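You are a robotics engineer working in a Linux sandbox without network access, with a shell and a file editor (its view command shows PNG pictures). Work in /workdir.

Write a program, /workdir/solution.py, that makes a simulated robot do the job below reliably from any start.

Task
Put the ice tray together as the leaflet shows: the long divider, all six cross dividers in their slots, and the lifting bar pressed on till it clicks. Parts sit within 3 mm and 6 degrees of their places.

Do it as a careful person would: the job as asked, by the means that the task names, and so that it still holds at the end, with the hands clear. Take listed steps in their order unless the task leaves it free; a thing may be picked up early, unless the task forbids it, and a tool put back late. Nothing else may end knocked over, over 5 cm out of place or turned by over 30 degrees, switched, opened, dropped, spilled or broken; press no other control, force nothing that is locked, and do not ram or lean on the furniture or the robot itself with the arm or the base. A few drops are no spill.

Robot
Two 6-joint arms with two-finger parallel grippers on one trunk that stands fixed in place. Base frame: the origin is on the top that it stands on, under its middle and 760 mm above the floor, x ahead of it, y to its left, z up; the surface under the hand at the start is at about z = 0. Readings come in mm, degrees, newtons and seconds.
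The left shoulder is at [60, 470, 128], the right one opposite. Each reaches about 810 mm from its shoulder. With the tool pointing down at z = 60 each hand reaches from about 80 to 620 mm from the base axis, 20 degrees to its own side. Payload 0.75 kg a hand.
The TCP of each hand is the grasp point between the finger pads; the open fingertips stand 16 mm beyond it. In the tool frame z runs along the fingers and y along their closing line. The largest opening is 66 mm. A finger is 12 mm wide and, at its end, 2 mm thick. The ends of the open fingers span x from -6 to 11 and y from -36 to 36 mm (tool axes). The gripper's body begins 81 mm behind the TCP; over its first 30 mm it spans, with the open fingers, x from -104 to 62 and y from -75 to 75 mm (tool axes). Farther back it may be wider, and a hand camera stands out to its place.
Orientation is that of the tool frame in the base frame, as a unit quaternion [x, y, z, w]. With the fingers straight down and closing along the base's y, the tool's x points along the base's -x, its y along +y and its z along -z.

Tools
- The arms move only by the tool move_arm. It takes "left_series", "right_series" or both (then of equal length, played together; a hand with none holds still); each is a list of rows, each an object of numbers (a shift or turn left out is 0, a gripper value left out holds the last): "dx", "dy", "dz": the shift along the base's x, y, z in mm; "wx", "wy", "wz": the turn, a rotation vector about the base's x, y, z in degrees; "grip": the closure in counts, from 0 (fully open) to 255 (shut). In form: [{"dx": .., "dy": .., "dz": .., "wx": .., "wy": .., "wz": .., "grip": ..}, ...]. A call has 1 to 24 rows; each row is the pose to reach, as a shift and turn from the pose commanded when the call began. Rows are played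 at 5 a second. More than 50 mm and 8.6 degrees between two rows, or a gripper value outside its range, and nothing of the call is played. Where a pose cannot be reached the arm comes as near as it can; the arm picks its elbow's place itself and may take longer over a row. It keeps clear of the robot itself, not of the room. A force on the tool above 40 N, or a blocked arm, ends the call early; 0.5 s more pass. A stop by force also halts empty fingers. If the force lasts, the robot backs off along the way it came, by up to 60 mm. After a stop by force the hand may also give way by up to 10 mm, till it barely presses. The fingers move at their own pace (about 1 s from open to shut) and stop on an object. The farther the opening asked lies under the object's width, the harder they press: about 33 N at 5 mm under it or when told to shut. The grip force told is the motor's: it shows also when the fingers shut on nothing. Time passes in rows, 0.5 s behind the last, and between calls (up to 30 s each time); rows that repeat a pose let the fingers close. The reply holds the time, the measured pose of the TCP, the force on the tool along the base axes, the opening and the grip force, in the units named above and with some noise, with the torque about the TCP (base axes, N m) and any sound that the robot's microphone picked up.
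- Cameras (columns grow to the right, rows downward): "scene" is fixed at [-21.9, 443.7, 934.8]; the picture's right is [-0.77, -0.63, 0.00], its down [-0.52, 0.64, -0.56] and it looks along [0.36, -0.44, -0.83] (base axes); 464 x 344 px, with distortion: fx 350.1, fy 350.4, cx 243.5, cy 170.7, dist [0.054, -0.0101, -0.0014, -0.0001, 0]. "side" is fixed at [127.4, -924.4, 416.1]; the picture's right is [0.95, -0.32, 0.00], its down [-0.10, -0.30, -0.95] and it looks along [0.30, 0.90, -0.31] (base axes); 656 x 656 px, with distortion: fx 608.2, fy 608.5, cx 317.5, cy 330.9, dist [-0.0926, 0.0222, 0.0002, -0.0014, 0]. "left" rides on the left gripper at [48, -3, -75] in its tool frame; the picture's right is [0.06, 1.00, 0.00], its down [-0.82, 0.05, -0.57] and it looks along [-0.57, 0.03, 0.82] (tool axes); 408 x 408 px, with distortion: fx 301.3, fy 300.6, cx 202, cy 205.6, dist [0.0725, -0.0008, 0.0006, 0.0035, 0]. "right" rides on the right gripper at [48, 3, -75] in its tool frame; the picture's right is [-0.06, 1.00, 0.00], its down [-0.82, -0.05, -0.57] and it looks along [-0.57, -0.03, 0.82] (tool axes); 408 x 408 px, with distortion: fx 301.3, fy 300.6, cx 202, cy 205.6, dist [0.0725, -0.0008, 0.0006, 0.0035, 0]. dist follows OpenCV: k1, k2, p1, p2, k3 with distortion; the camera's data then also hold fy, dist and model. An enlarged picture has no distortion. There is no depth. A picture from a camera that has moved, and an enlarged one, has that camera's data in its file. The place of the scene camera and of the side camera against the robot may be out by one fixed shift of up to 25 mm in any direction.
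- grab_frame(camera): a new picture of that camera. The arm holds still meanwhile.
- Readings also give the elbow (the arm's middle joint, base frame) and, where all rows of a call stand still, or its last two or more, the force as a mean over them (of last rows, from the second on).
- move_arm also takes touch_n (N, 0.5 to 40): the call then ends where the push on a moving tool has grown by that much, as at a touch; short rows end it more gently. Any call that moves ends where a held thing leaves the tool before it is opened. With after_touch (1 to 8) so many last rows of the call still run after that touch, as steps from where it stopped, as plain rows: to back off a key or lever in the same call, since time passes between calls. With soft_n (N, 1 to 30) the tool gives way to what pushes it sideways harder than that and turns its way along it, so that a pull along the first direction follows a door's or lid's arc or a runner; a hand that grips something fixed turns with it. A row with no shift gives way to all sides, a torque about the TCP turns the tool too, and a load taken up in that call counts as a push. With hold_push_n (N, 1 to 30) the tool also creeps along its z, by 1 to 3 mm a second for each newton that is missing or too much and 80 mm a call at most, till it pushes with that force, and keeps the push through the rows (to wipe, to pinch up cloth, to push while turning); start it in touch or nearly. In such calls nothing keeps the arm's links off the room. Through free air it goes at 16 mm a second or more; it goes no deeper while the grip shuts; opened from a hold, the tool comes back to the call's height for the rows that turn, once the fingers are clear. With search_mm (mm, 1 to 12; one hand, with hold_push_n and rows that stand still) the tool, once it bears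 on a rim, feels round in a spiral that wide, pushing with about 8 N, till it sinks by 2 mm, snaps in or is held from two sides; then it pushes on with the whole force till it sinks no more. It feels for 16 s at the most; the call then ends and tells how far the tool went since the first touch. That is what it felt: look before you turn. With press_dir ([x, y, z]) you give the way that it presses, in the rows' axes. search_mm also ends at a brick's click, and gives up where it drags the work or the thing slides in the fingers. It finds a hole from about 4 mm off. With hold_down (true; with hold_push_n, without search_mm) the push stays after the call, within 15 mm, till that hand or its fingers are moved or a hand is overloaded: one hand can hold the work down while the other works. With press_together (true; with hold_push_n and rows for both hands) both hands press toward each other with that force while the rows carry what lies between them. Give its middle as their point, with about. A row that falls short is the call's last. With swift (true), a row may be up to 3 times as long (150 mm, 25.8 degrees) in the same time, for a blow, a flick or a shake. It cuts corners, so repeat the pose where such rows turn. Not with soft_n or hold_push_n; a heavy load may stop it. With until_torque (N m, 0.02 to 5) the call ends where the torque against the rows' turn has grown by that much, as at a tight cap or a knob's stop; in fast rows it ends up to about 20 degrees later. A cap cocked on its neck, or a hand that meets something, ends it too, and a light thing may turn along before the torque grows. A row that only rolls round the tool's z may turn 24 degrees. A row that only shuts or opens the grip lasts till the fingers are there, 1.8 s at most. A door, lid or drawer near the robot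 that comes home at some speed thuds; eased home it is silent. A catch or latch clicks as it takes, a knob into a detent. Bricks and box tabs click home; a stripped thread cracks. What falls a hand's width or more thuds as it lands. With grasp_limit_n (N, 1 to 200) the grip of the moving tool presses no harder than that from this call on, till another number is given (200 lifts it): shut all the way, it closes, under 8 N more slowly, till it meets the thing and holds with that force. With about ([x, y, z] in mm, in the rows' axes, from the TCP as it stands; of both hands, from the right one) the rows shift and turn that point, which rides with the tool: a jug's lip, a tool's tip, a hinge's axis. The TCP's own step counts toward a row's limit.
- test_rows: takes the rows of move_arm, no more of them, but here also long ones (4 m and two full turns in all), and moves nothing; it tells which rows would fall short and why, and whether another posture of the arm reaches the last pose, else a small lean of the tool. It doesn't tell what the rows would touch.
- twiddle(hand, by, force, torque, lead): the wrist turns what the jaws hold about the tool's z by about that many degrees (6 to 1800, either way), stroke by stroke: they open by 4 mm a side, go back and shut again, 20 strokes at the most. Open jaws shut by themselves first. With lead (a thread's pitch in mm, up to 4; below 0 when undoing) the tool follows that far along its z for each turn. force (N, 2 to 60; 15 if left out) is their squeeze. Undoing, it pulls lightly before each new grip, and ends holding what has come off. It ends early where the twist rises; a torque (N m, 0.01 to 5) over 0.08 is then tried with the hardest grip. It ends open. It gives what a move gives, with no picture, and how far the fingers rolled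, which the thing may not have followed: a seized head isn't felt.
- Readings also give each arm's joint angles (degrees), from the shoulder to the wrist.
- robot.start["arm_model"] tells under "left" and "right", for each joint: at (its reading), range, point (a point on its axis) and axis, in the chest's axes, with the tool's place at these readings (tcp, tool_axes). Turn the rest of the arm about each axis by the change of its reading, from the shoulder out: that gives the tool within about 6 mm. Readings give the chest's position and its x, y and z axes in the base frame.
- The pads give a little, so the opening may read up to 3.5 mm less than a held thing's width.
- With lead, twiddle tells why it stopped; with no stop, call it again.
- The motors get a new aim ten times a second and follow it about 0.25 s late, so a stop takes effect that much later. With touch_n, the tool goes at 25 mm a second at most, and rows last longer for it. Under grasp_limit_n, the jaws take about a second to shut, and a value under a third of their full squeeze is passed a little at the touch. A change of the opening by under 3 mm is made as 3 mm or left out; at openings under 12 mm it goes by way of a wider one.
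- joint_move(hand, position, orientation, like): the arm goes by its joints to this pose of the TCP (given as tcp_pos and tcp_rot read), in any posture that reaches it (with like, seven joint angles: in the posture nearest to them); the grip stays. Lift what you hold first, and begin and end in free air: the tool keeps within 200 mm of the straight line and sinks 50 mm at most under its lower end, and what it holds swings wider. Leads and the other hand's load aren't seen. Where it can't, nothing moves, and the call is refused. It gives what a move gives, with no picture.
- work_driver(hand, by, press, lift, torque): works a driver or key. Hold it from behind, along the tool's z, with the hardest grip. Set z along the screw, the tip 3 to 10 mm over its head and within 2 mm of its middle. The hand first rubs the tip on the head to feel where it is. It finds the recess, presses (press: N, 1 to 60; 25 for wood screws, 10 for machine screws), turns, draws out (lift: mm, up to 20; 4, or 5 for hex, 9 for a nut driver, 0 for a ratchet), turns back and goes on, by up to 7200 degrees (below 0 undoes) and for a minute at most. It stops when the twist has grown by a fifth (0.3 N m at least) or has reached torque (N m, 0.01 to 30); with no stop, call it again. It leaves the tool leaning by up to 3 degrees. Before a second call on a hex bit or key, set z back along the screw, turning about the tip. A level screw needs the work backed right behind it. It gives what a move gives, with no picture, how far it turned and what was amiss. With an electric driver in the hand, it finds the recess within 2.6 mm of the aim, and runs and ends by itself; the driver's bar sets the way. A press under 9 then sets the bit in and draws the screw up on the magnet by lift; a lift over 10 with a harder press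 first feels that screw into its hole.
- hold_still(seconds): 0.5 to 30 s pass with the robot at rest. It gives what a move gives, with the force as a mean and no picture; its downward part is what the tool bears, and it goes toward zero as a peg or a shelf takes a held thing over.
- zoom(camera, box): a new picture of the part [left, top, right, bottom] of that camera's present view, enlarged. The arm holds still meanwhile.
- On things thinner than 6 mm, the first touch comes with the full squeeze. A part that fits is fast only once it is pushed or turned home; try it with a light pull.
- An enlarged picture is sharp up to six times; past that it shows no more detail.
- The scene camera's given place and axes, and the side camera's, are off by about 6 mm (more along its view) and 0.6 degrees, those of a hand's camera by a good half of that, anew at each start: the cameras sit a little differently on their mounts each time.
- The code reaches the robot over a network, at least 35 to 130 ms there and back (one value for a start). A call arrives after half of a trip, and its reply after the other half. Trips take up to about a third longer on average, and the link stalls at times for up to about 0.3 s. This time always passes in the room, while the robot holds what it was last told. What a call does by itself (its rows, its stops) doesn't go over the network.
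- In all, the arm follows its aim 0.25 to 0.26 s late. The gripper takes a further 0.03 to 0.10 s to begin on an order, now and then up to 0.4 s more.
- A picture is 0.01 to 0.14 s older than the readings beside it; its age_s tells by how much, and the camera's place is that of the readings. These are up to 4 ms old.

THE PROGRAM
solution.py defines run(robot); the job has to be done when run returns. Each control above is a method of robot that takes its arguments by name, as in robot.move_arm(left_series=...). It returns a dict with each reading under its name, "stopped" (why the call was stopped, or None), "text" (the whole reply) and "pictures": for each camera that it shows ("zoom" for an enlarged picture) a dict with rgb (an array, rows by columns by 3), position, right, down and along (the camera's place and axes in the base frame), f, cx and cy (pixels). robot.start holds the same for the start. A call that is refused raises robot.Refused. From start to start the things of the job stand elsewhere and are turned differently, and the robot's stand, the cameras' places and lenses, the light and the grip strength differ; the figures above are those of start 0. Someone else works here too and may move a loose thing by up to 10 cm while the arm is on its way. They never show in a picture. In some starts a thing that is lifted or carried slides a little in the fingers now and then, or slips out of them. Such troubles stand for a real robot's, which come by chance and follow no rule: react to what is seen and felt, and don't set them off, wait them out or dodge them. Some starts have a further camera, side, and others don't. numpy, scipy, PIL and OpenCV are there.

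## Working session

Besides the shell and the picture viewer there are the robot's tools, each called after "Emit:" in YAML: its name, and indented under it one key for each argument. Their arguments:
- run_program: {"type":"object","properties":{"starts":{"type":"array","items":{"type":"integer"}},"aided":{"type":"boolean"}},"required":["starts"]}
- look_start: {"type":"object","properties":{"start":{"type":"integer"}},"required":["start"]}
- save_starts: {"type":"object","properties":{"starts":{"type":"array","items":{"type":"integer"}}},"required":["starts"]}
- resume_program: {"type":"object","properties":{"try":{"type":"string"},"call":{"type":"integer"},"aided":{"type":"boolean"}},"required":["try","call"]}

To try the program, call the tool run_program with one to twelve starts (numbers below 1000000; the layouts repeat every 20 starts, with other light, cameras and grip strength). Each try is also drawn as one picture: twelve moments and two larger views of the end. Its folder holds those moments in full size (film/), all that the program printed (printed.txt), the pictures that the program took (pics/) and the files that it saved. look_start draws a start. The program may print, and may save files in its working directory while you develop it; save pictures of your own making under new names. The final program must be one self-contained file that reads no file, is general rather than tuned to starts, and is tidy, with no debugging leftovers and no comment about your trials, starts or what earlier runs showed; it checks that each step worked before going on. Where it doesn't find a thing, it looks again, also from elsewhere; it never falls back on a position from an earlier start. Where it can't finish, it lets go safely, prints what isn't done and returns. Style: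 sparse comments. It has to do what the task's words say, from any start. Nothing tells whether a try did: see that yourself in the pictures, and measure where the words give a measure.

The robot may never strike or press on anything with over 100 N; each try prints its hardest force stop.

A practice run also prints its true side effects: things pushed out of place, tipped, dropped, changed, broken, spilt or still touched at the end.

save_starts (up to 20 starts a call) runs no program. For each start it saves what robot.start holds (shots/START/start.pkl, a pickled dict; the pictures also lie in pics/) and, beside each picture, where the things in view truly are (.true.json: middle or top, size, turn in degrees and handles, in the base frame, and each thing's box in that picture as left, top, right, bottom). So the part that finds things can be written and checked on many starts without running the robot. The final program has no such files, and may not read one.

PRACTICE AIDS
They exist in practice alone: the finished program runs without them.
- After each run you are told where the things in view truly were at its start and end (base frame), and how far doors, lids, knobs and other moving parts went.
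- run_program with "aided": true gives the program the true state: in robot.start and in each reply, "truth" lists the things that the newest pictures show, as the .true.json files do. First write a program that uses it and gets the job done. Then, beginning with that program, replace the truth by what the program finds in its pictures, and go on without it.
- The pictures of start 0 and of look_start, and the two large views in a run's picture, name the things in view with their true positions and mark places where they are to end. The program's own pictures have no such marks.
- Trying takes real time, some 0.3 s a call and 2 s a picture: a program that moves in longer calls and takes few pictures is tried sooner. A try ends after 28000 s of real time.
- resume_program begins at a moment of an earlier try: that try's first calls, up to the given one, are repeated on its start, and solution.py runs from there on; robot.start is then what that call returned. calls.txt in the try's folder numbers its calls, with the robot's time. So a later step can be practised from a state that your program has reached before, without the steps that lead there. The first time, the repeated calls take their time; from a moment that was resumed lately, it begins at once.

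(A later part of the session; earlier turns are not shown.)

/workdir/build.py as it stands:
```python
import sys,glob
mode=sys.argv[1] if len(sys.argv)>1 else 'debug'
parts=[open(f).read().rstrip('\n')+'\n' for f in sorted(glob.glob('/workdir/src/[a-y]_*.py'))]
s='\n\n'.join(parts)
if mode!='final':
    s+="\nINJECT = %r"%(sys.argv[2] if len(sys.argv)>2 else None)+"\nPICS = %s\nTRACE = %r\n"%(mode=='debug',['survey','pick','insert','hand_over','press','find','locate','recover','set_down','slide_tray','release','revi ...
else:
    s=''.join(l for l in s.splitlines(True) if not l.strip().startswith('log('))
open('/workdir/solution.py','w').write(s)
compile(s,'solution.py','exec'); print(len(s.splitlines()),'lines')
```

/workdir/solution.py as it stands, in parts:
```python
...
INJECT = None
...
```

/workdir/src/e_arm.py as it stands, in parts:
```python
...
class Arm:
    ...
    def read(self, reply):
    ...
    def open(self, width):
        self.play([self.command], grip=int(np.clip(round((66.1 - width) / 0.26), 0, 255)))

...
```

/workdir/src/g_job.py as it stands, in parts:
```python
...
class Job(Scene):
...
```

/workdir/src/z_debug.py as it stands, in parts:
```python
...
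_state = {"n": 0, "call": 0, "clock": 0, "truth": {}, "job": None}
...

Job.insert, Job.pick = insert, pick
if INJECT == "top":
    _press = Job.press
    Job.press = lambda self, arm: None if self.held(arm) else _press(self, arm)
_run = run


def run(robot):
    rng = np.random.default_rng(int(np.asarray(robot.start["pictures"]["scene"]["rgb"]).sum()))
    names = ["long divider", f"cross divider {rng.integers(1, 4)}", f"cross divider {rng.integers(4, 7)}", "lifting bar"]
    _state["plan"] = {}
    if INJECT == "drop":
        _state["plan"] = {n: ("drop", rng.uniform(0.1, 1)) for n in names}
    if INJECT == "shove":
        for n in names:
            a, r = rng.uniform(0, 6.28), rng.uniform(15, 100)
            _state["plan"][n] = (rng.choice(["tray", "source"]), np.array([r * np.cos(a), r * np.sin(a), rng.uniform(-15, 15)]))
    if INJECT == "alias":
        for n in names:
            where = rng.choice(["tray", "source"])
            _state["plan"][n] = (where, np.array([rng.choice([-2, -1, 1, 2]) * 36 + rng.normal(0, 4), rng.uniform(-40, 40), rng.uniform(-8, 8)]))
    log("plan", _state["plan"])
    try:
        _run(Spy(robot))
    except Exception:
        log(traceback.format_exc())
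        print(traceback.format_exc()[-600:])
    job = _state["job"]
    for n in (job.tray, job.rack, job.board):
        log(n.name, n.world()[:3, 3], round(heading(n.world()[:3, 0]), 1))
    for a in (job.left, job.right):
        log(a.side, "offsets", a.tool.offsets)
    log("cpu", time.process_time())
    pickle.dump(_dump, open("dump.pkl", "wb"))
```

```bash
cd /workdir && cat src/a_geom.py src/e_arm.py src/d_belief.py
```

```text
"""Assembles the ice tray: long divider, six cross dividers, lifting bar.

One hand carries a part while the other hand's camera watches. Edge models of
the parts are fitted to the pictures, and the carrying hand is steered by that.
Units: mm, degrees, newtons.
"""
import itertools

import cv2
import numpy as np
from scipy.spatial.transform import Rotation

X, Y, Z = np.eye(3)
DOWN = np.diag([-1.0, 1.0, -1.0])
RAD = np.pi / 180


# ---------------------------------------------------------------- poses

def rot(vector):
    return cv2.Rodrigues(np.asarray(vector, float) * RAD)[0]


def rotvec(R):
    return Rotation.from_matrix(R).as_rotvec(degrees=True)


def pose(p=(0, 0, 0), R=None):
    T = np.eye(4)
    T[:3, 3] = p
    if R is not None:
        T[:3, :3] = R
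    return T


def inv(T):
    return pose(-T[:3, :3].T @ T[:3, 3], T[:3, :3].T)


def twist(v):
    return pose(v[:3], rot(v[3:]))


def untwist(T):
    return np.r_[T[:3, 3], rotvec(T[:3, :3])]


def adjoint(T):
    """Carries a small twist from the frame T into the frame that T is given in."""
    R = T[:3, :3]
    return np.block([[R, RAD * np.cross(T[:3, 3], R.T).T], [np.zeros((3, 3)), R]])


def apply(T, points):
    return np.asarray(points, float) @ T[:3, :3].T + T[:3, 3]


def flat(x, y, yaw, z=0.0):
    return pose((x, y, z), rot(Z * yaw))


def raised(T, height):
    return pose(Z * height) @ T


def heading(v):
    return np.degrees(np.arctan2(v[1], v[0]))


def wrap(angle, period=360.0):
    return (angle + period / 2) % period - period / 2


def unit(v):
    return v / np.maximum(np.linalg.norm(v, axis=-1, keepdims=True), 1e-9)


norm = np.linalg.norm


# ---------------------------------------------------------------- arms

JOINTS = [0, 1, 3, 4, 5, 6]
KEYS = ("dx", "dy", "dz", "wx", "wy", "wz")


class Trouble(Exception):
    pass


class Chain(Node):
    """An arm's joints; as a node it stands at the tool, and a nudge changes the joints' offsets."""

    def __init__(self, model, chest):
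        super().__init__()
        self.home = np.array(model["at"])[JOINTS]
        self.limits = np.array(model["range"])[JOINTS]
        self.points = np.array(model["point"])[JOINTS] + chest
        self.axes = unit(np.array(model["axis"])[JOINTS])
        u, _, vt = np.linalg.svd(np.array(model["tool_axes"]).T)
        self.rest = pose(np.array(model["tcp"]) + chest, u @ vt)
        self.q, self.offsets = self.home.copy(), np.zeros(6)

    def links(self, q):
        """The tool's pose, and a point and the axis of each joint."""
        R, p, points, axes = np.eye(3), np.zeros(3), [], []
        for point, axis, angle in zip(self.points, self.axes, q - self.home):
            points.append(R @ point + p)
            axes.append(R @ axis)
            R = R @ rot(axis * angle)
            p = points[-1] - R @ point
        return pose(p, R) @ self.rest, np.array(points), np.array(axes)

    def forward(self, q):
        return self.links(q)[0]

    def jacobian(self, q):
        T, points, axes = self.links(q)
        return T, np.vstack([np.cross(axes, T[:3, 3] - points).T * RAD, axes.T])

    def solve(self, T, q):
        q = np.array(q, float)
        for _ in range(40):
            now, J = self.jacobian(q)
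            error = np.r_[T[:3, 3] - now[:3, 3], rotvec(T[:3, :3] @ now[:3, :3].T)]
            if np.abs(error).max() < 0.01:
                return q
            step = np.linalg.solve(J.T @ J + 1e-4 * np.eye(6), J.T @ error)
            q += step * min(1.0, 25 / np.abs(step).max())
        return None

    def reach(self, T, margin=5.0):
        """The readings at which the tool truly has this pose, elbow up; None if they are out of range."""
        wrist = apply(T @ inv(self.rest), self.points[4]) - self.points[0]
        turn = wrap(heading(wrist) - heading(self.points[4] - self.points[0]))
        q = np.array([self.home[0] + turn * self.axes[0, 2], 0, 90, 0, 80, 0])
        q[5] = heading(self.forward(q)[:3, :3].T @ T[:3, 0]) * np.sign(self.axes[5] @ self.rest[:3, 2])
        q = self.solve(T, q)
        if q is None or norm(wrist[:2]) < 130:
            return None
        q = wrap(q - self.offsets)
        return q if self.allows(q, margin) else None

    def allows(self, q, margin):
        inside = np.all(q >= self.limits[:, 0] + margin) and np.all(q <= self.limits[:, 1] - margin)
        return inside and min(q[2], q[4]) > 8 + margin

    def motion(self, frame):
        T, J = self.jacobian(self.q + self.offsets)
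        return adjoint(inv(frame) @ pose(T[:3, 3])) @ J

    def nudge(self, step):
        self.offsets = self.offsets + step
        self.T = self.forward(self.q + self.offsets)


class Arm:
    """Moves by the joints, each commanded past its goal by what its friction holds back."""
    LAG = np.array([[-0.17, -1.8, -0.9, -0.15, -0.25, -0.2], [0.17, -0.3, 0.0, 0.15, 0.3, 0.2]])
    STILL = np.array([0.07, 0.1, 0.15, 0.2, 0.2, 0.25])

    def __init__(self, robot, side, belief):
        self.robot, self.side, self.belief = robot, side, belief
        self.tool = Chain(robot.start["arm_model"][side], np.array(robot.start["chest position"]))
        self.jaws = Node(parent=self.tool)
        self.fingers = [Node(parent=self.jaws, shape=finger_shape(k)) for k in (1, -1)]
        self.bodies = self.fingers + [Node(parent=self.tool, shape=palm_shape())]
        self.read(robot.start)
        self.lens = robot.start["pictures"][side]
        self.camera = Node(inv(self.tool.T) @ camera_pose(self.lens), self.tool)
        self.command, self.in_step, self.lags, self.heard = self.tool.q.copy(), False, [], ""
        belief.scene += self.bodies
        belief.reset(self.tool, [1.3, 1.0, 1.3, 2.5, 2.5, 3.0])
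        belief.reset(self.camera, [3, 3, 3, 0.35, 0.35, 0.35])

    def read(self, reply):
        side, tool = self.side, self.tool
        T = pose(reply[side + "_tcp_pos"], Rotation.from_quat(reply[side + "_tcp_rot"]).as_matrix())
        told = np.array(reply[side + "_joint angles"])[JOINTS]
        q = tool.solve(T, told)
        q = told if q is None or np.abs(q - told).max() > 1 else q
        travel = np.abs(q - tool.q).max()
        tool.q = q
        tool.nudge(0)
        if travel > 0.4:
            self.belief.doubt(tool, [min(0.25, 0.03 + 0.005 * travel)] * 6)
        self.reply, self.gap, self.force = reply, reply[side + "_finger_gap"], np.array(reply[side + "_contact_force"])
        for finger, k in zip(self.fingers, (1, -1)):
            finger.T = pose(Y * k * self.gap / 2)

    def lag(self, q):
        """Command minus reading for each joint near q, when it has run down and when it has run up."""
        total, weight = 0.02 * self.LAG, np.full((2, 6), 0.02)
        for age, (at, way, lag) in enumerate(self.lags[::-1]):
            w = np.array([way < 0, way > 0]) * np.exp(-0.5 * (norm((at - q)[1:3]) / 12) ** 2) * 0.97 ** age
            total, weight = total + w * lag, weight + w
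        return total / weight

    def play(self, commands, grip=None):
        """Runs through these joint commands."""
        path = [self.command]
        for q in commands:
            step = untwist(inv(self.tool.forward(path[-1])) @ self.tool.forward(q))
            path += list(np.linspace(path[-1], q, 2 + int(max(norm(step[:3]) / 45, norm(step[3:]) / 7.8)))[1:])
        for k in range(1, len(path), 24):
            start, rows = self.tool.forward(self.command), []
            for T in map(self.tool.forward, path[k:k + 24]):
                step = np.r_[T[:3, 3] - start[:3, 3], rotvec(T[:3, :3] @ start[:3, :3].T)]
                rows.append(dict(zip(KEYS, map(float, step)), **({} if grip is None else {"grip": grip})))
            self.command = path[k:k + 24][-1]
            self.check(self.robot.move_arm(**{self.side + "_series": rows}))

    def check(self, reply):
        self.read(reply)
        self.in_step &= not reply["stopped"]
        self.heard += str(reply.get("heard", ""))
        if reply["stopped"]:
            self.command = self.tool.q + self.lag(self.tool.q).mean(0)
            raise Trouble(f"the {self.side} arm was stopped ({reply['stopped']})")

    def resume(self):
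        """In free air: makes the command known again after a stop."""
        if not self.in_step:
            T, self.in_step = self.tool.forward(self.command), True
            self.check(self.robot.joint_move(hand=self.side, position=T[:3, 3].tolist(),
                                             orientation=Rotation.from_matrix(T[:3, :3]).as_quat().tolist(),
                                             like=np.insert(self.command, 2, 0).tolist()))

    def line(self, goal, speed):
        """Readings along a straight way of the tool, eased at both ends."""
        tool, start = self.tool, self.tool.q
        first, last = tool.forward(start)[:3, 3], tool.forward(goal)[:3, 3]
        poses = [tool.forward(q) for q in np.linspace(start, goal, 9)]
        turn = 8 * max(norm(untwist(inv(a) @ b)[3:]) for a, b in zip(poses, poses[1:]))
        count = 1 + int(max(norm(last - first) / (0.2 * speed), turn / 7.5))
        times = np.arange(count + 1) / count
        if count > 3:
            times = np.r_[0, 0.35 / count, times[1:-1], 1 - 0.35 / count, 1]
        plain = start + np.outer(times, goal - start)
        path = [tool.solve(pose(first + (last - first) * t, tool.forward(q)[:3, :3]), q) for t, q in zip(times, plain)]
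        return np.array(path) if all(q is not None and tool.allows(q, 1.0) for q in path) else plain

    def follow(self, path, free=True):
        path = np.array(path)
        moving = np.ptp(path, axis=0) > self.STILL
        path[:, ~moving] = path[0, ~moving]
        ways = np.sign(np.diff(path, axis=0))
        lags = np.array([self.lag(q) for q in path])
        commands = path + lags.mean(1) + np.vstack([ways[:1], ways]) * (lags[:, 1] - lags[:, 0]) / 2
        self.play(commands)
        if free and norm(self.tool.forward(self.tool.q)[:3, 3] - self.tool.forward(path[-1])[:3, 3]) > 30:
            self.command, self.in_step = self.tool.q + self.lag(self.tool.q).mean(0), False
            raise Trouble(f"the {self.side} arm fell short")
        if free and norm(self.force) > 24:
            raise Trouble(f"the {self.side} hand met something")
        if free and self.in_step and norm(self.force) < 15:
            way = ways[-1]
            origin = np.where(way > 0, path.min(0), path.max(0))
            moved = (self.tool.q - origin) * way > 2 * self.STILL
            stuck = ~moved & ((path[-1] - origin) * way > 4 * self.STILL)
            self.lags.append((self.tool.q, way * (moved | stuck), self.command - self.tool.q + 0.3 * way * stuck))

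    def angles(self, T):
        q = self.tool.reach(T, 2.0)
        if q is None:
            raise Trouble(f"the {self.side} arm cannot reach its next pose")
        return q

    def go(self, T, speed=160.0, free=True):
        self.follow(self.line(self.angles(T), speed), free)

    def retreat(self, T):
        """Draws back to T, or up by the shoulder where T is out of reach."""
        q = self.tool.reach(T, 2.0)
        self.follow(self.line(self.tool.q - [0, 12, 0, 0, 0, 0] if q is None else q, 60), free=False)

    def wiggle(self, first, last, radius, turns):
        """Circles on its way from one pose to another, so that an edge finds its slot."""
        path = [self.tool.q]
        for t in np.linspace(0, 1, 6 * turns + 1)[1:]:
            offset = rot(Z * 360 * turns * t) @ X * radius * min(1, 5 * t, 5 * (1 - t))
            path.append(self.angles(pose(offset) @ first @ twist(t * untwist(inv(first) @ last))))
        self.follow(path, free=False)

    def settle(self, T, tolerance=1.2, rounds=5):
        """Goes to T in free air and corrects by the readings."""
        for _ in range(rounds):
            self.go(T, 60)
            error = self.tool.T[:3, 3] - T[:3, 3]
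            if norm(error * [1, 1, 0.5]) < tolerance and norm(untwist(inv(T) @ self.tool.T)[3:]) < 0.8:
                break

    def feel(self):
        """Rocks the joints a little to learn their friction here."""
        q = self.tool.q
        if not any(norm((at - q)[1:3]) < 10 and way[1] < 0 and way[2] for at, way, _ in self.lags):
            for k in (1, 0):
                self.follow(self.line(q + k * np.array([1, -3, -2.5, 1.5, 2, 1.5]), 60))

    def open(self, width):
        self.play([self.command], grip=int(np.clip(round((66.1 - width) / 0.26), 0, 255)))

    def shut(self, width):
        """Grips a thing of this width."""
        self.play([self.command], grip=255)
        self.play([self.command] * 2)
        log("gap", self.gap, width, self.reply[self.side + "_grip_force"])
        if not max(1.0, width - 3.5) < self.gap < width + 2.5:
            raise Trouble(f"the {self.side} hand did not get the grip it meant")

    def look(self, points=None):
        """A picture from the hand's camera, enlarged on these points."""
        height, width = self.lens["rgb"].shape[:2]
        box = [0, 0, width, height]
        if points is not None:
            P = apply(inv(self.camera.world()), points)
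            uv = P[:, :2] / np.maximum(P[:, 2:], 1) * self.lens["f"] + [self.lens["cx"], self.lens["cy"]]
            side = int(np.clip(np.ptp(uv, axis=0).max() * 1.1 + 14, 80, min(width, height)))
            corner = np.clip((uv.min(0) + uv.max(0) - side) / 2, 0, [width - side, height - side]).astype(int)
            box = [int(v) for v in (*corner, *(corner + side))]
        reply = self.robot.zoom(camera=self.side, box=box)
        self.heard += str(reply.get("heard", ""))
        return View(reply["pictures"]["zoom"], self.camera)

    def viewpoint(self, target, distance, azimuth, slope, off=18):
        """The tool's pose for looking at target along this azimuth, slope degrees from straight down."""
        R = rot(Z * azimuth) @ rot(Y * (off - slope)) @ DOWN
        back = rot(Z * azimuth) @ rot(-Y * slope) @ Z
        return pose(np.asarray(target) + distance * back - R @ self.camera.T[:3, 3], R)


# ---------------------------------------------------------------- belief

class Belief:
    """A Kalman filter over the poses of the things, the camera mounts and the joints' offsets."""

    def __init__(self):
        self.nodes, self.covariance, self.scene = [], np.zeros((0, 0)), []

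    def block(self, node):
        if node not in self.nodes:
            self.nodes.append(node)
            self.covariance = np.pad(self.covariance, (0, 6))
        k = 6 * self.nodes.index(node)
        return slice(k, k + 6)

    def doubt(self, node, sigma):
        k = self.block(node)
        self.covariance[k, k] += np.diag(np.square(sigma))

    def reset(self, node, sigma):
        k = self.block(node)
        self.covariance[k], self.covariance[:, k] = 0, 0
        self.doubt(node, sigma)

    def relation(self, node, other):
        """How nudges of all nodes move the one node against the other."""
        signs = [int(node.rides_on(n)) - int(other.rides_on(n)) for n in self.nodes]
        return np.hstack([sign * n.motion(node.world()) if sign else np.zeros((6, 6))
                          for sign, n in zip(signs, self.nodes)])

    def spread(self, node, other):
        H = self.relation(node, other)
        return H @ self.covariance @ H.T

    def match(self, views, node, bodies, good=0.8, tries=3, slack=0.0, scene=None):
        """The best fit of the bodies in the pictures: its quality, the node's pose and the fit."""
        spread = 2 * self.spread(node, views[0].camera) + np.diag(np.square(np.array([1, 1, 1, .3, .3, .3]) + slack))
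        scene = list(dict.fromkeys((scene or self.scene) + bodies))
        prior, best = node.T, (-1.0, node.T, None)
        for seed in range(tries + 1):
            fit = Fit(views, node, bodies, scene, spread)
            if seed:
                fit.search(seed)
            quality, away = fit.refine(), fit.offset()
            quality -= 0.004 * min(away @ fit.firmness @ away, 100)
            if quality > best[0]:
                best = quality, node.T, fit
            node.T = prior
            if seed and best[0] > good:
                break
        return best

    def accept(self, T, fit, vague=0.0):
        """Takes a fit in as a measurement of its node against the camera."""
        node, view = fit.node, fit.views[0]
        noise = np.linalg.inv(fit.information + 1e-4 * np.eye(6))
        seen = untwist(inv(node.T) @ T) + noise @ fit.pull
        ray = np.r_[apply(inv(node.world()), view.eye()), 0, 0, 0]
        ray = 0.002 * ray + node.depth_error * unit(ray)
        noise = noise + np.diag(np.array([0.15, 0.15, 0.15, 0.1, 0.1, 0.1]) + vague) ** 2 + np.outer(ray, ray)
        H = self.relation(node, view.camera)
        gain = np.linalg.solve(H @ self.covariance @ H.T + noise, H @ self.covariance).T
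        for n, step in zip(self.nodes, (gain @ seen).reshape(-1, 6)):
            n.nudge(step)
        rest = np.eye(len(gain)) - gain @ H
        self.covariance = rest @ self.covariance @ rest.T + gain @ noise @ gain.T

    def measure(self, view, node, bodies=None, slack=None, vague=0.0):
        """Updates the node from a picture; slack is how far it may have been shifted unnoticed."""
        bodies = bodies or [node]
        best = self.match([view], node, bodies, 0.8 if len(bodies) > 1 else 0.87)
        if best[0] < 0.62 and slack is not None:
            wider = self.match([view], node, bodies, tries=5, slack=slack)
            if wider[0] > max(0.6, best[0] + 0.1):
                best = wider
                self.doubt(node, slack)
        if best[0] >= 0.5:
            self.accept(*best[1:], vague)
        return best[0] >= 0.5
```

```bash
cd /workdir && cat src/b_shape.py src/c_vision.py
```

```text
# ---------------------------------------------------------------- shapes

PALE, BLUE, RED, WOOD, ANY = range(5)


class Shape:
    """Edges to look for, convex solids that hide them, and points on the faces."""

    def __init__(self):
        self.edges, self.solids, self.skin = [], [], []

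    def edge(self, a, b, colour, radius=0.0, out=(0, 0, 0), cone=-1.0):
        """A rounded edge shows as an outline only where that faces within cone of out."""
        for side in (1, -1) if radius else (0,):
            self.edges.append(np.r_[a, b, radius * side, out, cone, colour])

    def slab(self, x0, x1, low, high, y0, y1, T):
        """A solid between x0 and x1 under the line high and over the line low."""
        planes = [(-1, 0, 0, x0), (1, 0, 0, -x1), (0, -1, 0, y0), (0, 1, 0, -y1)]
        for (z0, z1), sign in ((low, -1), (high, 1)):
            slope = (z1 - z0) / (x1 - x0)
            planes.append(sign * np.array([-slope, 0, 1, slope * x0 - z0]) / np.hypot(slope, 1))
        self.solids.append(np.array(planes, float) @ inv(T))

    def box(self, low, high, T=np.eye(4)):
        self.slab(low[0], high[0], (low[2],) * 2, (high[2],) * 2, low[1], high[1], T)

    def prism(self, outline, y0, y1, colour, T=np.eye(4), faces=(0, 1), skin=0.0):
        """An outline in x and z, drawn out along y."""
        P = np.array(outline, float)
        sides = list(zip(P, np.roll(P, -1, 0)))
        for a, b in sides:
            for y in np.array([y0, y1])[list(faces)]:
                self.edge(apply(T, (a[0], y, a[1])), apply(T, (b[0], y, b[1])), colour)
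            self.edge(apply(T, (a[0], y0, a[1])), apply(T, (a[0], y1, a[1])), colour)
        cuts = np.unique(P[:, 0].round(4))
        for x0, x1 in zip(cuts, cuts[1:]):
            lines = sorted((tuple(a[1] + (b[1] - a[1]) * (np.array([x0, x1]) - a[0]) / (b[0] - a[0]))
                            for a, b in sides if min(a[0], b[0]) < (x0 + x1) / 2 < max(a[0], b[0])), key=sum)
            for low, high in zip(lines[::2], lines[1::2]):
                self.slab(x0, x1, low, high, y0, y1, T)
        if skin:
            ring = P.astype(np.float32)
            for x in np.arange(P[:, 0].min() + 2, P[:, 0].max(), skin):
                for z in np.arange(P[:, 1].min() + 2, P[:, 1].max(), skin):
                    if cv2.pointPolygonTest(ring, (x, z), True) > 1.4:
                        self.skin += [(x, y0, z, colour, *-Y), (x, y1, z, colour, *Y)]

    def rounded_box(self, low, high, r, colour, T=np.eye(4)):
        corner = np.array([low, high], float) + [[r], [-r]]
        for axis in range(3):
            j, k = (axis + 1) % 3, (axis + 2) % 3
            for m in (0, 1):
                for n in (0, 1):
                    ends, out = corner.copy(), np.zeros(3)
                    ends[:, j], ends[:, k] = corner[m, j], corner[n, k]
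                    out[j], out[k] = 2 * m - 1, 2 * n - 1
                    self.edge(*apply(T, ends), colour, r, T[:3, :3] @ unit(out), 0.7)
        self.box(corner[0] - 0.65 * r, corner[1] + 0.65 * r, T)

    def frustum(self, tip, base, colour):
        """A solid between two rectangles, each given by its corners in order."""
        corners = np.vstack([tip, base])
        planes = []
        for face in [(0, 1, 2), (4, 5, 6)] + [(k, (k + 1) % 4, k + 4) for k in range(4)]:
            a, b, c = corners[list(face)]
            normal = unit(np.cross(b - a, c - a))
            normal *= np.sign(normal @ (a - corners.mean(0)))
            planes.append(np.r_[normal, -normal @ a])
        self.solids.append(planes)
        for k in range(4):
            self.edge(tip[k], tip[(k + 1) % 4], colour)
            self.edge(tip[k], base[k], colour)

    def done(self, spacing=1.5, favour=0.0):
        """Spreads points along the edges; favour gives short edges more than their share."""
        self.edges, self.solids = np.array(self.edges).reshape(-1, 12), np.array(self.solids, np.float32)
        self.skin = np.array(self.skin).reshape(-1, 7)
        length = norm(self.edges[:, 3:6] - self.edges[:, :3], axis=1)
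        share = (20 / np.maximum(length, 10)) ** favour * np.where(self.edges[:, 11] == ANY, 0.4, 1)
        counts = np.maximum((length / spacing * share).round().astype(int), 1)
        self.owner = np.repeat(np.arange(len(counts)), counts)
        along, edges = np.concatenate([[]] + [(np.arange(n) + 0.5) / n for n in counts]), self.edges[self.owner]
        self.points = edges[:, :3] + (edges[:, 3:6] - edges[:, :3]) * along[:, None]
        self.span = (length / counts)[self.owner]
        return self


def mirrored(half):
    return half + [(-x, z) for x, z in half[::-1]]


def rectangle(x0, x1, y0, y1):
    return [(x0, y0), (x1, y0), (x1, y1), (x0, y1)]


# Each thing has its origin under its middle, x along its length and z up.
FLOOR = 4.0
SLOTS = (np.arange(6) - 2.5) * 34
RACK_SLOTS = (np.arange(6) - 2.5) * 38


def tray_shape():
    s = Shape()
    walls = [(121.8, 49.6, 44.15, 48.3, SLOTS), (49.6, 121.8, 115.1, 120.1, [0])] * 2
    for k, (length, rim, front, wall, slots) in enumerate(walls):
        T = flat(0, 0, 90 * k)
        s.edge(*apply(T, [(5 - length, rim, 34.8), (length - 5, rim, 34.8)]), PALE, 1.2, Z, -0.1)
        s.box((-length, rim - 0.85, 0), (length, rim + 0.85, 35.6), T)
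        for x in slots:
            for side in (1, -1):
                inner, outer = x + 1.75 * side, x + 5.1 * side
                rib = [(inner, FLOOR), (outer, FLOOR), (outer, 33.7), (inner, 28.4)]
                s.prism(rib, front, wall, PALE, T, faces=(0,))
                s.edge(*apply(T, [(outer, wall, 33.7), (inner, wall, 28.4)]), PALE)
    s.box((-121.8, -49.6, 0), (121.8, 49.6, FLOOR - 0.3))
    return s.done()


def long_shape():
    half = [(114.5, 0), (119.5, 5), (119.5, 42), (110.7, 42), (108.2, 37.3), (108.2, 34)]
    for x in SLOTS[:2:-1]:
        half += [(x + 3.5, 34), (x + 1.75, 30), (x + 1.75, 17), (x - 1.75, 17), (x - 1.75, 30), (x - 3.5, 34)]
    s = Shape()
    s.prism(mirrored(half), -1.5, 1.5, PALE, skin=6)
    return s.done()


def cross_shape():
    half = [(1.85, 17.2), (1.85, 4.5), (4, 0), (42.6, 0), (47.3, 4.8), (47.3, 44.5), (44.5, 47.7),
            (10.3, 47.7), (7.5, 42.7), (7.5, 26.7)]
    s = Shape()
    s.prism(mirrored(half), -1.5, 1.5, BLUE, skin=5)
    return s.done()


def bar_shape():
    s = Shape()
    s.prism(mirrored([(1.7, 6), (1.7, 3.5), (3.7, 0), (6, 0), (6, 10.1)]), -108, 108, ANY, flat(0, 0, 90))
    s.box((-108, -6, 6), (108, 6, 10.1))
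    s.rounded_box((-43.9, -6, 8), (43.9, 6, 36), 3, RED)
    for x in np.arange(-38, 39, 5):
        s.skin += [(x, 6 * k, z, RED, *Y * k) for k in (1, -1) for z in (15, 20, 26, 32)] + [(x, 0, 36, RED, *Z)]
    return s.done(1.2, 0.55)


def rack_shape():
    s = Shape()
    s.rounded_box((-120, -60, 0), (120, 60, 10), 1.9, WOOD)
    for x in RACK_SLOTS:
        for x0 in (x + 2, x - 7.8):
            s.prism(rectangle(x0, x0 + 5.8, 10, 21.2), -44.6, 44.6, WOOD)
    return s.done(2.5)


def board_shape():
    s = Shape()
    s.rounded_box((-130, -60, 0), (130, 60, 10), 1.9, WOOD)
    for y0 in (31.9, 22.2):
        s.prism(rectangle(-90, 90, 10, 21.2), y0, y0 + 5.9, WOOD)
    s.prism(rectangle(-72, 72, 10, 21.6), -31.4, -28.6, WOOD)
    return s.done(2.5)


def finger_shape(side):
    s = Shape()
    tip = np.c_[rectangle(-1.8, 8.2, 0.33 * side, 1.8 * side), [16] * 4]
    base = np.c_[rectangle(-13.8, 21.35, 1.66 * side, 20 * side), [-40] * 4]
    s.frustum(tip, base, ANY)
    s.box((-20, min(3 * side, 28 * side), -81), (27, max(3 * side, 28 * side), -42))
    return s.done(0.4)


def palm_shape():
    s = Shape()
    s.box((-60, -75, -140), (62, 75, -88))
    return s.done()


# ---------------------------------------------------------------- pictures

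class Node:
    """A frame that rides on its parent and may carry a shape."""
    depth_error = 0.0  # how much more than usual one picture may misjudge its distance

    def __init__(self, T=np.eye(4), parent=None, shape=None, name=""):
        self.T, self.parent, self.shape, self.name = np.array(T), parent, shape, name

    def world(self):
        return self.T if self.parent is None else self.parent.world() @ self.T

    def rides_on(self, node):
        return self is node or (self.parent is not None and self.parent.rides_on(node))

    def attach(self, parent):
        T = self.world()
        self.parent, self.T = parent, T if parent is None else inv(parent.world()) @ T

    def motion(self, frame):
        """How a nudge moves this node, as a twist of the given frame."""
        return adjoint(inv(frame) @ self.world())

    def nudge(self, step):
        self.T = self.T @ twist(step)


def ramp(x, a, b):
    return np.clip((x - a) / (b - a), 0, 1)


def sample(image, uv):
    """Bilinear look-up at an array of pixel positions with shape (n, m, 2)."""
    uv = uv.astype(np.float32)
    return cv2.remap(image, uv[..., 0], uv[..., 1], cv2.INTER_LINEAR, borderMode=cv2.BORDER_REPLICATE)


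def camera_pose(picture):
    u, _, vt = np.linalg.svd(np.array([picture[k] for k in ("right", "down", "along")], float).T)
    return pose(picture["position"], u @ vt)


class View:
    """An undistorted picture with its colour classes and edge maps."""
    BINS = 12

    def __init__(self, picture, camera):
        self.camera, self.rgb = camera, np.asarray(picture["rgb"])
        self.f, self.centre = picture["f"], np.array([picture["cx"], picture["cy"]]) - 0.5
        self.size = np.array(self.rgb.shape[1::-1])
        image = self.rgb.astype(np.float32)
        self.log = np.log(cv2.GaussianBlur(image, (0, 0), 0.7) + 15)
        r, g, b = cv2.split(np.log(cv2.GaussianBlur(image, (0, 0), 1.0) + 8))
        warm, cool = r - g, b - g
        blue = ramp(cool, -0.08, -0.01) * ramp(cool - warm, -0.04, 0.06)
        hue = (np.exp(warm) - 1) / np.maximum(np.exp(warm) - np.exp(cool), 1e-3)
        red = ramp(warm, 0.25, 0.4) * ramp(hue, 0.64, 0.76)
        wood = ramp(warm, 0.05, 0.14) * ramp(-cool, 0.1, 0.2) * (1 - red)
        lit = ramp(np.maximum(np.maximum(r, g), b), 3.7, 4.1)
        green = ramp(-warm, 0.0, 0.08) * (1 - blue)
        pale = (1 - green) * (1 - blue) * (1 - red) * (1 - 0.8 * ramp(warm - cool, 0.5, 0.7)) * lit
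        self.colours = [pale, blue, red, wood, np.ones_like(lit)]
        self.near = [cv2.dilate(c, np.ones((5, 5), np.uint8)) for c in self.colours]
        self.near[RED] *= cv2.dilate(1 - red, np.ones((5, 5), np.uint8))
        self.clear, self._distances = np.ones(lit.shape, np.uint8), {}

    def eye(self):
        return self.camera.world()[:3, 3]

    def project(self, points):
        P = apply(inv(self.camera.world()), points)
        return P[..., :2] / np.maximum(P[..., 2:], 1.0) * self.f + self.centre, P[..., 2]

    def shows(self, uv, depth, margin=3):
        ij = np.clip(uv + 0.5, 0, self.size - 1).astype(int)
        inside = np.all((uv >= margin) & (uv < self.size - 1 - margin), axis=-1) & (depth > 15)
        return inside & (self.clear[ij[..., 1], ij[..., 0]] > 0)

    def blank(self, points):
        """Leaves out what lies within the outline of these points."""
        uv, depth = self.project(points)
        if depth.min() > 5:
            cv2.fillConvexPoly(self.clear, cv2.convexHull(uv.round().astype(np.int32)), 0)
            self._distances = {}

    def blank_edges(self, sight):
        """Leaves out the edges that a known body accounts for."""
        for uv in sight.pixels()[0][sight.borne_out() > 0.5] if len(sight.P) else ():
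            cv2.circle(self.clear, tuple(uv.round().astype(int)), 2, 0, -1)
        self._distances = {}

    def distances(self, colour):
        """Per direction, the distance to the nearest edge that borders on this colour."""
        if colour not in self._distances:
            smooth = cv2.GaussianBlur(self.log, (0, 0), 0.7)
            gx, gy = cv2.Sobel(smooth, -1, 1, 0) / 8, cv2.Sobel(smooth, -1, 0, 1) / 8
            xx, xy, yy = (gx * gx).sum(2), (gx * gy).sum(2), (gy * gy).sum(2)
            angle, size = 0.5 * np.arctan2(2 * xy, xx - yy), np.sqrt(xx + yy)
            grid = np.dstack(np.meshgrid(np.arange(self.size[0]), np.arange(self.size[1])))
            step = np.dstack([np.cos(angle), np.sin(angle)])
            ridge = (size >= sample(size, grid + step)) & (size >= sample(size, grid - step))
            ridge &= (size > max(0.03, 3 * np.median(size))) & (self.near[colour] > 0.4) & (self.clear > 0)
            maps = []
            for k in range(self.BINS):
                own = ridge & (np.abs(wrap(angle - k * np.pi / self.BINS, np.pi)) < 0.27)
                maps.append(np.minimum(cv2.distanceTransform((~own).astype(np.uint8), cv2.DIST_L2, 3), 99))
            self._distances[colour] = np.array(maps)
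        return self._distances[colour]

    def rectangles(self, image, patch, area, masks, count=3):
        """The likeliest level patches (length, width, height) of a map within area, as poses on the table."""
        pitch, (x0, x1, y0, y1), (*size, height) = 4.0, area, patch
        xs, ys = (np.arange(a - 160, b + 160, pitch) for a, b in ((x0, x1), (y0, y1)))
        points = np.dstack(np.meshgrid(xs, ys, [height], indexing="ij"))
        uv, depth = self.project(points)
        seen = self.shows(uv, depth)
        seen[seen] = ~hidden(self.eye(), 1.3 * points[seen] - 0.3 * self.eye(), masks)
        plan = (sample(image, uv) * 2 - 1) * seen
        reach = int(np.hypot(*size) / 2 / pitch) + 5
        grid = np.dstack(np.mgrid[-reach:reach + 1, -reach:reach + 1]) * pitch
        yaws, scores = np.arange(0, 180, 5), []
        for yaw in yaws:
            out = (np.abs(grid @ rot(Z * yaw)[:2, :2]) - np.array(size) / 2).max(2)
            inside, ring = out < 0, (out > 2) & (out < 16)
            kernel = inside / inside.sum() - 0.8 * ring / ring.sum()
            scores.append(cv2.filter2D(plan.astype(np.float32), -1, kernel, borderType=cv2.BORDER_CONSTANT))
        scores = np.array(scores) * ((xs >= x0) & (xs <= x1))[:, None] * ((ys >= y0) & (ys <= y1))
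        found = []
        for _ in range(count):
            k, i, j = np.unravel_index(scores.argmax(), scores.shape)
            if scores[k, i, j] < 0.3:
                break
            found.append(flat(xs[i], ys[j], yaws[k]))
            near = np.hypot(*np.meshgrid(xs - xs[i], ys - ys[j], indexing="ij")) < 25
            scores[(np.abs(wrap(yaws - yaws[k], 180)) < 25)[:, None, None] & near] = 0
        return found


def clearance(points, bodies):
    """About how far these points keep from the solids of the bodies."""
    gaps = [np.inf]
    for body in bodies:
        planes = body.shape.solids
        gaps.append((planes[..., :3] @ apply(inv(body.world()), points).T + planes[..., 3:]).max(1).min())
    return min(gaps)


def hidden(eye, points, bodies):
    """Which points lie behind a solid of these bodies."""
    result = np.zeros(len(points), bool)
    for body in bodies if len(points) else ():
        back, planes = inv(body.world()), body.shape.solids
        c, P = apply(back, eye).astype(np.float32), apply(back, points).astype(np.float32)
        start = planes[..., :3] @ c + planes[..., 3] + 0.08
        rate = ((P - c) @ planes[..., :3].reshape(-1, 3).T).reshape(len(P), -1, 6)
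        t = -start / np.where(np.abs(rate) < 1e-6, np.float32(1e-6), rate)
        enter = np.maximum(np.where(rate < 0, t, 0).max(2), 0)
        leave = np.minimum(np.where(rate >= 0, t, 1).min(2), 1)
        result |= (enter < leave).any(1)
    return result


class Sight:
    """The edge and face points of one body that one view should show."""

    def __init__(self, view, body, scene, count=300):
        self.view, self.body = view, body
        shape, T, eye = body.shape, body.world(), view.eye()
        edges = shape.edges[shape.owner]
        tangent = unit(edges[:, 3:6] - edges[:, :3])
        side = unit(np.cross(tangent, shape.points - apply(inv(T), eye))) * np.sign(edges[:, 6:7])
        P = shape.points + side * np.abs(edges[:, 6:7])
        uv, depth = view.project(apply(T, P))
        step = norm(view.project(apply(T, P + 0.1 * tangent))[0] - uv, axis=1) * 10
        keep = np.flatnonzero(view.shows(uv, depth) & ((side * edges[:, 7:10]).sum(1) >= edges[:, 10])
                              & (step * shape.span > 0.7) & (step * depth > 0.25 * view.f))
        keep = keep[::max(1, len(keep) // (3 * count))]
        keep = keep[~hidden(eye, apply(T, P[keep]), scene)]
        if len(keep) > count:
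            keep = keep[np.linspace(0, len(keep) - 1, count).astype(int)]
        self.P, self.tangent, self.colour = P[keep], tangent[keep], edges[keep, 11].astype(int)
        self.extent = np.clip(shape.span[keep], 1.5, 4.5).sum()
        facing = (unit(apply(inv(T), eye) - shape.skin[:, :3]) * shape.skin[:, 4:]).sum(1) > 0.25
        skin = shape.skin[facing & view.shows(*view.project(apply(T, shape.skin[:, :3])))]
        self.skin = skin[~hidden(eye, apply(T, skin[:, :3]), scene)]

    def pixels(self):
        T = self.body.world()
        uv = self.view.project(apply(T, self.P))[0]
        d = unit(self.view.project(apply(T, self.P + 0.1 * self.tangent))[0] - uv)
        return uv, np.c_[-d[:, 1], d[:, 0]]

    def jacobian(self, node, P):
        """Pixel shift of body points per mm and degree of the node's own axes."""
        C, T, W = self.view.camera.world(), node.world(), apply(self.body.world(), P)
        Q = apply(inv(C), W)
        D = np.zeros((len(W), 2, 3))
        D[:, 0, 0] = D[:, 1, 1] = 1
        D[:, :, 2] = -Q[:, :2] / Q[:, 2:]
        D = D * (self.view.f / Q[:, 2])[:, None, None] @ C[:3, :3].T
        return np.dstack([D @ T[:3, :3], RAD * np.cross((W - T[:3, 3])[:, None], D) @ T[:3, :3]])

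    def peaks(self, reach):
        """Offsets and weights of the picture's edges along each point's normal."""
        uv, normal = self.pixels()
        offsets = np.arange(-reach - 1, reach + 1.1, 0.5)
        line = uv[:, None] + offsets[None, :, None] * normal[:, None]
        side = np.c_[normal[:, 1], -normal[:, 0]][:, None] * 1.2
        profile = sum(sample(self.view.log, line + k * side) for k in (-1, 0, 1)) / 3
        size = norm(profile[:, 2:] - profile[:, :-2], axis=2)
        a, b, c = size[:, :-2], size[:, 1:-1], size[:, 2:]
        at = offsets[2:-2] + 0.25 * (a - c) / np.minimum(a - 2 * b + c, -1e-9)
        weight = np.where((b >= a) & (b > c) & (b > 0.02), b * b / (b * b + 0.06 ** 2), 0)
        line = line[:, 2:-2]
        for colour in np.unique(self.colour):
            own = self.colour == colour
            least = 0.05 if colour == RED else 0.25
            weight[own] *= least + (1 - least) * sample(self.view.near[colour], line[own])
        return np.clip(at, -reach - 1, reach + 1), weight * self.view.shows(line, np.array(99), 1)

    def borne_out(self):
        """For each expected edge point, how well the picture has an edge there."""
        at, weight = self.peaks(2)
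        return (ramp(weight, 0.1, 0.4) * ramp(-np.abs(at), -1.6, -0.7)).max(1)

    def filled(self):
        """For each expected face point, how well the picture has its colour there."""
        uv = self.view.project(apply(self.body.world(), self.skin[:, :3]))[0]
        return sample(self.view.colours[int(self.skin[0, 3])], uv[None])[0] if len(uv) else np.zeros(0)


class Fit:
    """Moves a node till the edges of the bodies on it lie on those of the pictures."""

    def __init__(self, views, node, bodies, scene, spread):
        self.views, self.node, self.bodies, self.scene = views, node, bodies, scene
        self.prior, self.spread, self.firmness = node.T.copy(), spread, np.linalg.inv(spread)
        self.information, self.pull = np.zeros((6, 6)), np.zeros(6)

    def sights(self, count):
        found = [Sight(view, body, self.scene, count) for view in self.views for body in self.bodies]
        return [s for s in found if len(s.P) >= 4]

    def offset(self):
        return untwist(inv(self.prior) @ self.node.T)

    def search(self, seed, rounds=8, draws=1000):
        """Narrows a cloud of guesses down on the best match, from far off."""
        random, spread = np.random.default_rng(seed), self.spread
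        for turn in range(rounds):
            if turn % 3 == 0:
                sights = self.sights(max(50, 240 // len(self.bodies)))
            if not sights:
                break
            steps = random.standard_normal((draws, 6)) @ np.linalg.cholesky(spread).T
            steps[0] = 0
            score, total, widest = np.zeros(draws), 0, 0
            for s in sights:
                uv, normal = s.pixels()
                moves = self.moves(s, s.P, steps)
                width = np.clip(0.4 * np.median((moves[:100] * normal).sum(2).std(0)), 1.2, 12)
                ij = np.clip(uv + moves + 0.5, 0, s.view.size - 1).astype(int)
                bins = np.round(np.arctan2(normal[:, 1], normal[:, 0]) / np.pi * View.BINS).astype(int) % View.BINS
                for colour in np.unique(s.colour):
                    own = s.colour == colour
                    d = s.view.distances(colour)[bins[own], ij[:, own, 1], ij[:, own, 0]]
                    score += (1 / (1 + (d / width) ** 2)).sum(1)
                if len(s.skin) > 3:
                    P = s.skin[::1 + len(s.skin) // 60, :3]
                    at = s.view.project(apply(s.body.world(), P))[0] + self.moves(s, P, steps)
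                    score += sample(s.view.colours[int(s.skin[0, 3])], at).mean(1) * 0.5 * len(uv)
                total, widest = total + len(uv), max(widest, width)
            away = self.offset() + steps
            score = score / total - 0.004 * (away @ self.firmness * away).sum(1)
            best = steps[np.argsort(-score)[:draws // 25]]
            weights = np.linspace(1, 0.1, len(best)) ** 2
            spread = 1.3 * np.cov(best.T, aweights=weights) + 0.08 * spread
            self.node.nudge(np.average(best, 0, weights))
            if widest < 1.3 and turn:
                break

    def moves(self, sight, P, steps):
        return (steps @ sight.jacobian(self.node, P).reshape(-1, 6).T).reshape(len(steps), -1, 2)

    def refine(self, widths=(3, 2, 2, 1.3, 1, 0.8, 0.7, 0.7)):
        """Pulls the edges home; returns how well the pictures bear the bodies out, from 0 to 1."""
        for turn, width in enumerate(widths):
            if turn % 4 == 0:
                sights = self.sights(max(120, 400 // len(self.bodies)))
            H, g = np.zeros((6, 6)), np.zeros(6)
            # neighbouring points share their errors, so many count for less than their number
            share = min(0.5, 70 / max(1, sum(len(s.P) for s in sights)))
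            for s in sights:
                at, weight = s.peaks(int(2.5 * width + 1))
                weight = weight * np.exp(-0.5 * (at / width) ** 2)
                total = weight.sum(1)
                residual = (weight * at).sum(1) / np.maximum(total, 1e-9)
                w = total / (total + 0.25) * share / (0.5 * width) ** 2
                J = (s.jacobian(self.node, s.P) * s.pixels()[1][:, :, None]).sum(1)
                H, g = H + J.T @ (J * w[:, None]), g + J.T @ (w * residual)
            step = np.linalg.solve(H + self.firmness, g - self.firmness @ self.offset())
            self.node.nudge(step)
            self.information, self.pull = H, g - H @ step
        if not sights:
            return 0.0
        edges = np.concatenate([s.borne_out() for s in sights])
        faces = np.concatenate([s.filled() for s in sights])
        filled = ramp(faces.mean(), 0.2, 0.7) if len(faces) > 8 else 1
        return edges.mean() * (1 + filled) / 2 * ramp(sum(s.extent for s in sights) / len(self.views), 15, 60)
```

```bash
cd /workdir && grep -l "STOPPED" runs/0[23]*_start*/log.txt | while read f; do grep -B3 "STOPPED" $f | grep -v '^\[.*\] m[0-9]' | grep -B1 "STOPPED" | grep -v injected | grep STOPPED | sed "s|^|$f |" | cut -c1-200; done | head -40
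```

```text
runs/022_start44/log.txt [ 55  77.4] STOPPED move_arm stopped in row 1 (right hand): the held thing left the tool; the commanded pose is now the measured one
runs/023_start44/log.txt [ 88 150.5] STOPPED move_arm stopped in row 1 (right hand): the force on the tool passed its limit at 42 N (the readings are from after the stop); the commanded pose is now th
runs/023_start44/log.txt [386 680.7] STOPPED move_arm stopped in row 3 (left hand): the held thing left the tool; the commanded pose is now the measured one
runs/023_start44/log.txt [520 916.5] STOPPED move_arm stopped in row 10 (left hand): the held thing left the tool; the commanded pose is now the measured one
runs/024_start44/log.txt [393 784.3] STOPPED move_arm stopped in row 16 (left hand): the held thing left the tool; the commanded pose is now the measured one
runs/024_start51/log.txt [479 800.7] STOPPED move_arm stopped in row 10 (left hand): the force on the tool passed its limit at 60 N (the readings are from after the stop); the commanded pose is now th
runs/024_start51/log.txt [483 808.1] STOPPED move_arm stopped in row 11 (left hand): the force on the tool passed its limit at 45 N (the readings are from after the stop); the commanded pose is now th
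runs/024_start51/log.txt [487 815.5] STOPPED move_arm stopped in row 11 (left hand): the force on the tool passed its limit at 50 N (the readings are from after the stop); the commanded pose is now th
runs/024_start51/log.txt [491 823.3] STOPPED move_arm stopped in row 11 (left hand): the force on the tool passed its limit at 48 N (the readings are from after the stop); the commanded pose is now th
runs/025_start44/log.txt [150 269.5] STOPPED move_arm stopped in row 1 (right hand): the held thing left the tool; the commanded pose is now the measured one
runs/025_start51/log.txt [364 631.8] STOPPED move_arm stopped in row 4 (left hand): the held thing left the tool; the commanded pose is now the measured one
runs/025_start54/log.txt [144 334.1] STOPPED move_arm stopped in row 21 (left hand): the arm was blocked (hand on something outside); the commanded pose is now the measured one
runs/025_start54/log.txt [176 413.9] STOPPED move_arm stopped in row 6 (left hand): the arm was blocked (hand on something outside); the commanded pose is now the measured one
runs/025_start57/log.txt [563 878.5] STOPPED move_arm stopped in row 1 (right hand): the held thing left the tool; the commanded pose is now the measured one
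runs/027_start55/log.txt [165 291.1] STOPPED move_arm stopped in row 4 (right hand): the held thing left the tool; the commanded pose is now the measured one
runs/027_start63/log.txt [119 202.4] STOPPED move_arm stopped in row 1 (right hand): the held thing left the tool; the commanded pose is now the measured one
runs/027_start64/log.txt [436 715.3] STOPPED move_arm stopped in row 15 (left hand): the held thing left the tool; the commanded pose is now the measured one
runs/028_start66/log.txt [317 610.7] STOPPED move_arm stopped in row 1 (left hand): the force on the tool passed its limit at 53 N (the readings are from after the stop); the commanded pose is now the
runs/028_start66/log.txt [352 680.9] STOPPED move_arm stopped in row 1 (left hand): the force on the tool passed its limit at 48 N (the readings are from after the stop); the commanded pose is now the
runs/028_start68/log.txt [786 1271.9] STOPPED move_arm stopped in row 4 (right hand): the held thing left the tool; the commanded pose is now the measured one
runs/033_start67/log.txt [113 198.4] STOPPED move_arm stopped in row 1 (right hand): the held thing left the tool; the commanded pose is now the measured one
runs/033_start79/log.txt [777 1437.5] STOPPED move_arm stopped in row 9 (left hand): the force on the tool passed its limit at 45 N (the readings are from after the stop); the commanded pose is now th
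runs/033_start80/log.txt [ 69 120.7] STOPPED move_arm stopped in row 4 (right hand): the held thing left the tool; the commanded pose is now the measured one
runs/033_start80/log.txt [214 378.6] STOPPED move_arm stopped in row 4 (left hand): the held thing left the tool; the commanded pose is now the measured one
runs/033_start80/log.txt [260 453.9] STOPPED move_arm stopped in row 1 (left hand): the held thing left the tool; the commanded pose is now the measured one
runs/033_start81/log.txt [136 240.5] STOPPED move_arm stopped in row 4 (right hand): the held thing left the tool; the commanded pose is now the measured one
runs/034_start82/log.txt [206 285.8] STOPPED move_arm stopped in row 4 (left hand): the held thing left the tool; the commanded pose is now the measured one
runs/034_start85/log.txt [344 488.4] STOPPED move_arm stopped in row 4 (right hand): the held thing left the tool; the commanded pose is now the measured one
```

```bash
cd /workdir && python3 - <<'EOF'
p='src/z_debug.py'
s=open(p).read()
s=s.replace('''Job.insert, Job.pick = insert, pick
''','''Job.insert, Job.pick = insert, pick
_lift, _draw = Job.lift, Job.draw_out


def lift(self, part):
    _state["lifting"] = True
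    try:
        return _lift(self, part)
    finally:
        _state["lifting"] = False


def draw_out(self, part):
    _draw(self, part)
    if _state.get("lifting") and _state["plan"].get(part.name, [None])[0] == "lift":
        _state["drop"], _state["wide"] = _state["plan"].pop(part.name)[1], part is self.bar


Job.lift, Job.draw_out = lift, draw_out
''')
s=s.replace('''    if INJECT == "shove":
''','''    if INJECT == "lift":
        names = [["long divider", "lifting bar"][rng.integers(2)]] + [f"cross divider {k + 1}" for k in rng.permutation(6)[:3]]
        _state["plan"] = {n: ("lift", rng.uniform(0.3, 1)) for n in names}
    if INJECT == "shove":
''')
open(p,'w').write(s)
EOF
python3 build.py nopics lift; grep -v '^\[.*\] m[0-9]' runs/034_start82/log.txt | grep -A14 STOPPED | cut -c1-260; grep -v '^\[.*\] m[0-9]' runs/034_start85/log.txt | grep -A14 STOPPED | cut -c1-260
```

```text
1971 lines
[206 285.8] STOPPED move_arm stopped in row 4 (left hand): the held thing left the tool; the commanded pose is now the measured one
[206 285.8] TROUBLE the left arm was stopped (stopped in row 4 (left hand): the held thing left the tool; the commanded pose is now the measured one)
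[206 285.8] > withdraw
[210 293.9] > recover cross divider 3 
[211 293.9] > find rack 
[214 299.8] > locate cross divider 3
[221 314.8] inspect [0.9, 0.89, 0.87, 0.79, 0.89, 0.89, 0.79] (array([308.9, 237.2,   9.4]), array([-0.1,  0.1, 10. ]))
[221 314.8] > pick cross divider 3
[221 314.8] grasp (-9.3, 'left', 0, False, array([-16. ,   0. ,  41.7])) (-9.0, 'left', 0, False, array([16. , -0. , 41.7])) (-6.8, 'left', 3, False, array([-22.4,   0. ,  41.7]))
[235 340.4] at grasp [ 0.3  0.4 -0.4  0.3 -0.4  0.1]
[237 342.5] gap 2.0 3.0 32.3
[240 345.4] in hand [ 0.8 -0.   1.6 -0.  -0.1  0.1]
[240 345.4] > insert cross divider 3
[244 352.1] error [-0.5  1.8 54.2 -0.2  1.9  0.4] [-0.4 -0.   0.2 -0.1  2.3  0.2]
[249 356.6] error [-0.2  0.5 41.5  0.1  0.1  0.2] [-0.5  0.1  0.3  0.1  2.3  0.3]
[344 488.4] STOPPED move_arm stopped in row 4 (right hand): the held thing left the tool; the commanded pose is now the measured one
[344 488.4] TROUBLE the right arm was stopped (stopped in row 4 (right hand): the held thing left the tool; the commanded pose is now the measured one)
[344 488.4] > withdraw
[348 494.0] > recover lifting bar 
[349 494.0] > find board 
[352 499.1] > locate lifting bar
[360 513.6] inspect [0.24, 0.94, 0.47, 0.94, 0.7] (array([ 290.1, -307.2,   16.6]), array([10. , -0.2, -0.1]))
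[360 513.6] > pick lifting bar
[360 513.6] grasp (-2.7, 'right', 7, False, array([81.2, 13. ,  5. ])) (-2.3, 'right', 7, False, array([74.8, 13. ,  5. ])) (-1.8, 'right', 8, False, array([103.2,  13. ,   5. ]))
[374 537.6] at grasp [-0.5 -1.2  0.3 -0.1  0.   0. ]
[376 539.6] gap 9.2 10 29.3
[379 542.4] in hand [-0.1  1.6 -0.3  0.2 -0.1  0.4]
[379 542.4] > hand_over lifting bar
[381 547.2] in hand [ 0.2  1.7 -0.4  1.3 -0.1  0.6]
[403 572.3] at grasp [ 0.9  0.4  1.1 -0.   0.2 -0.2]
```

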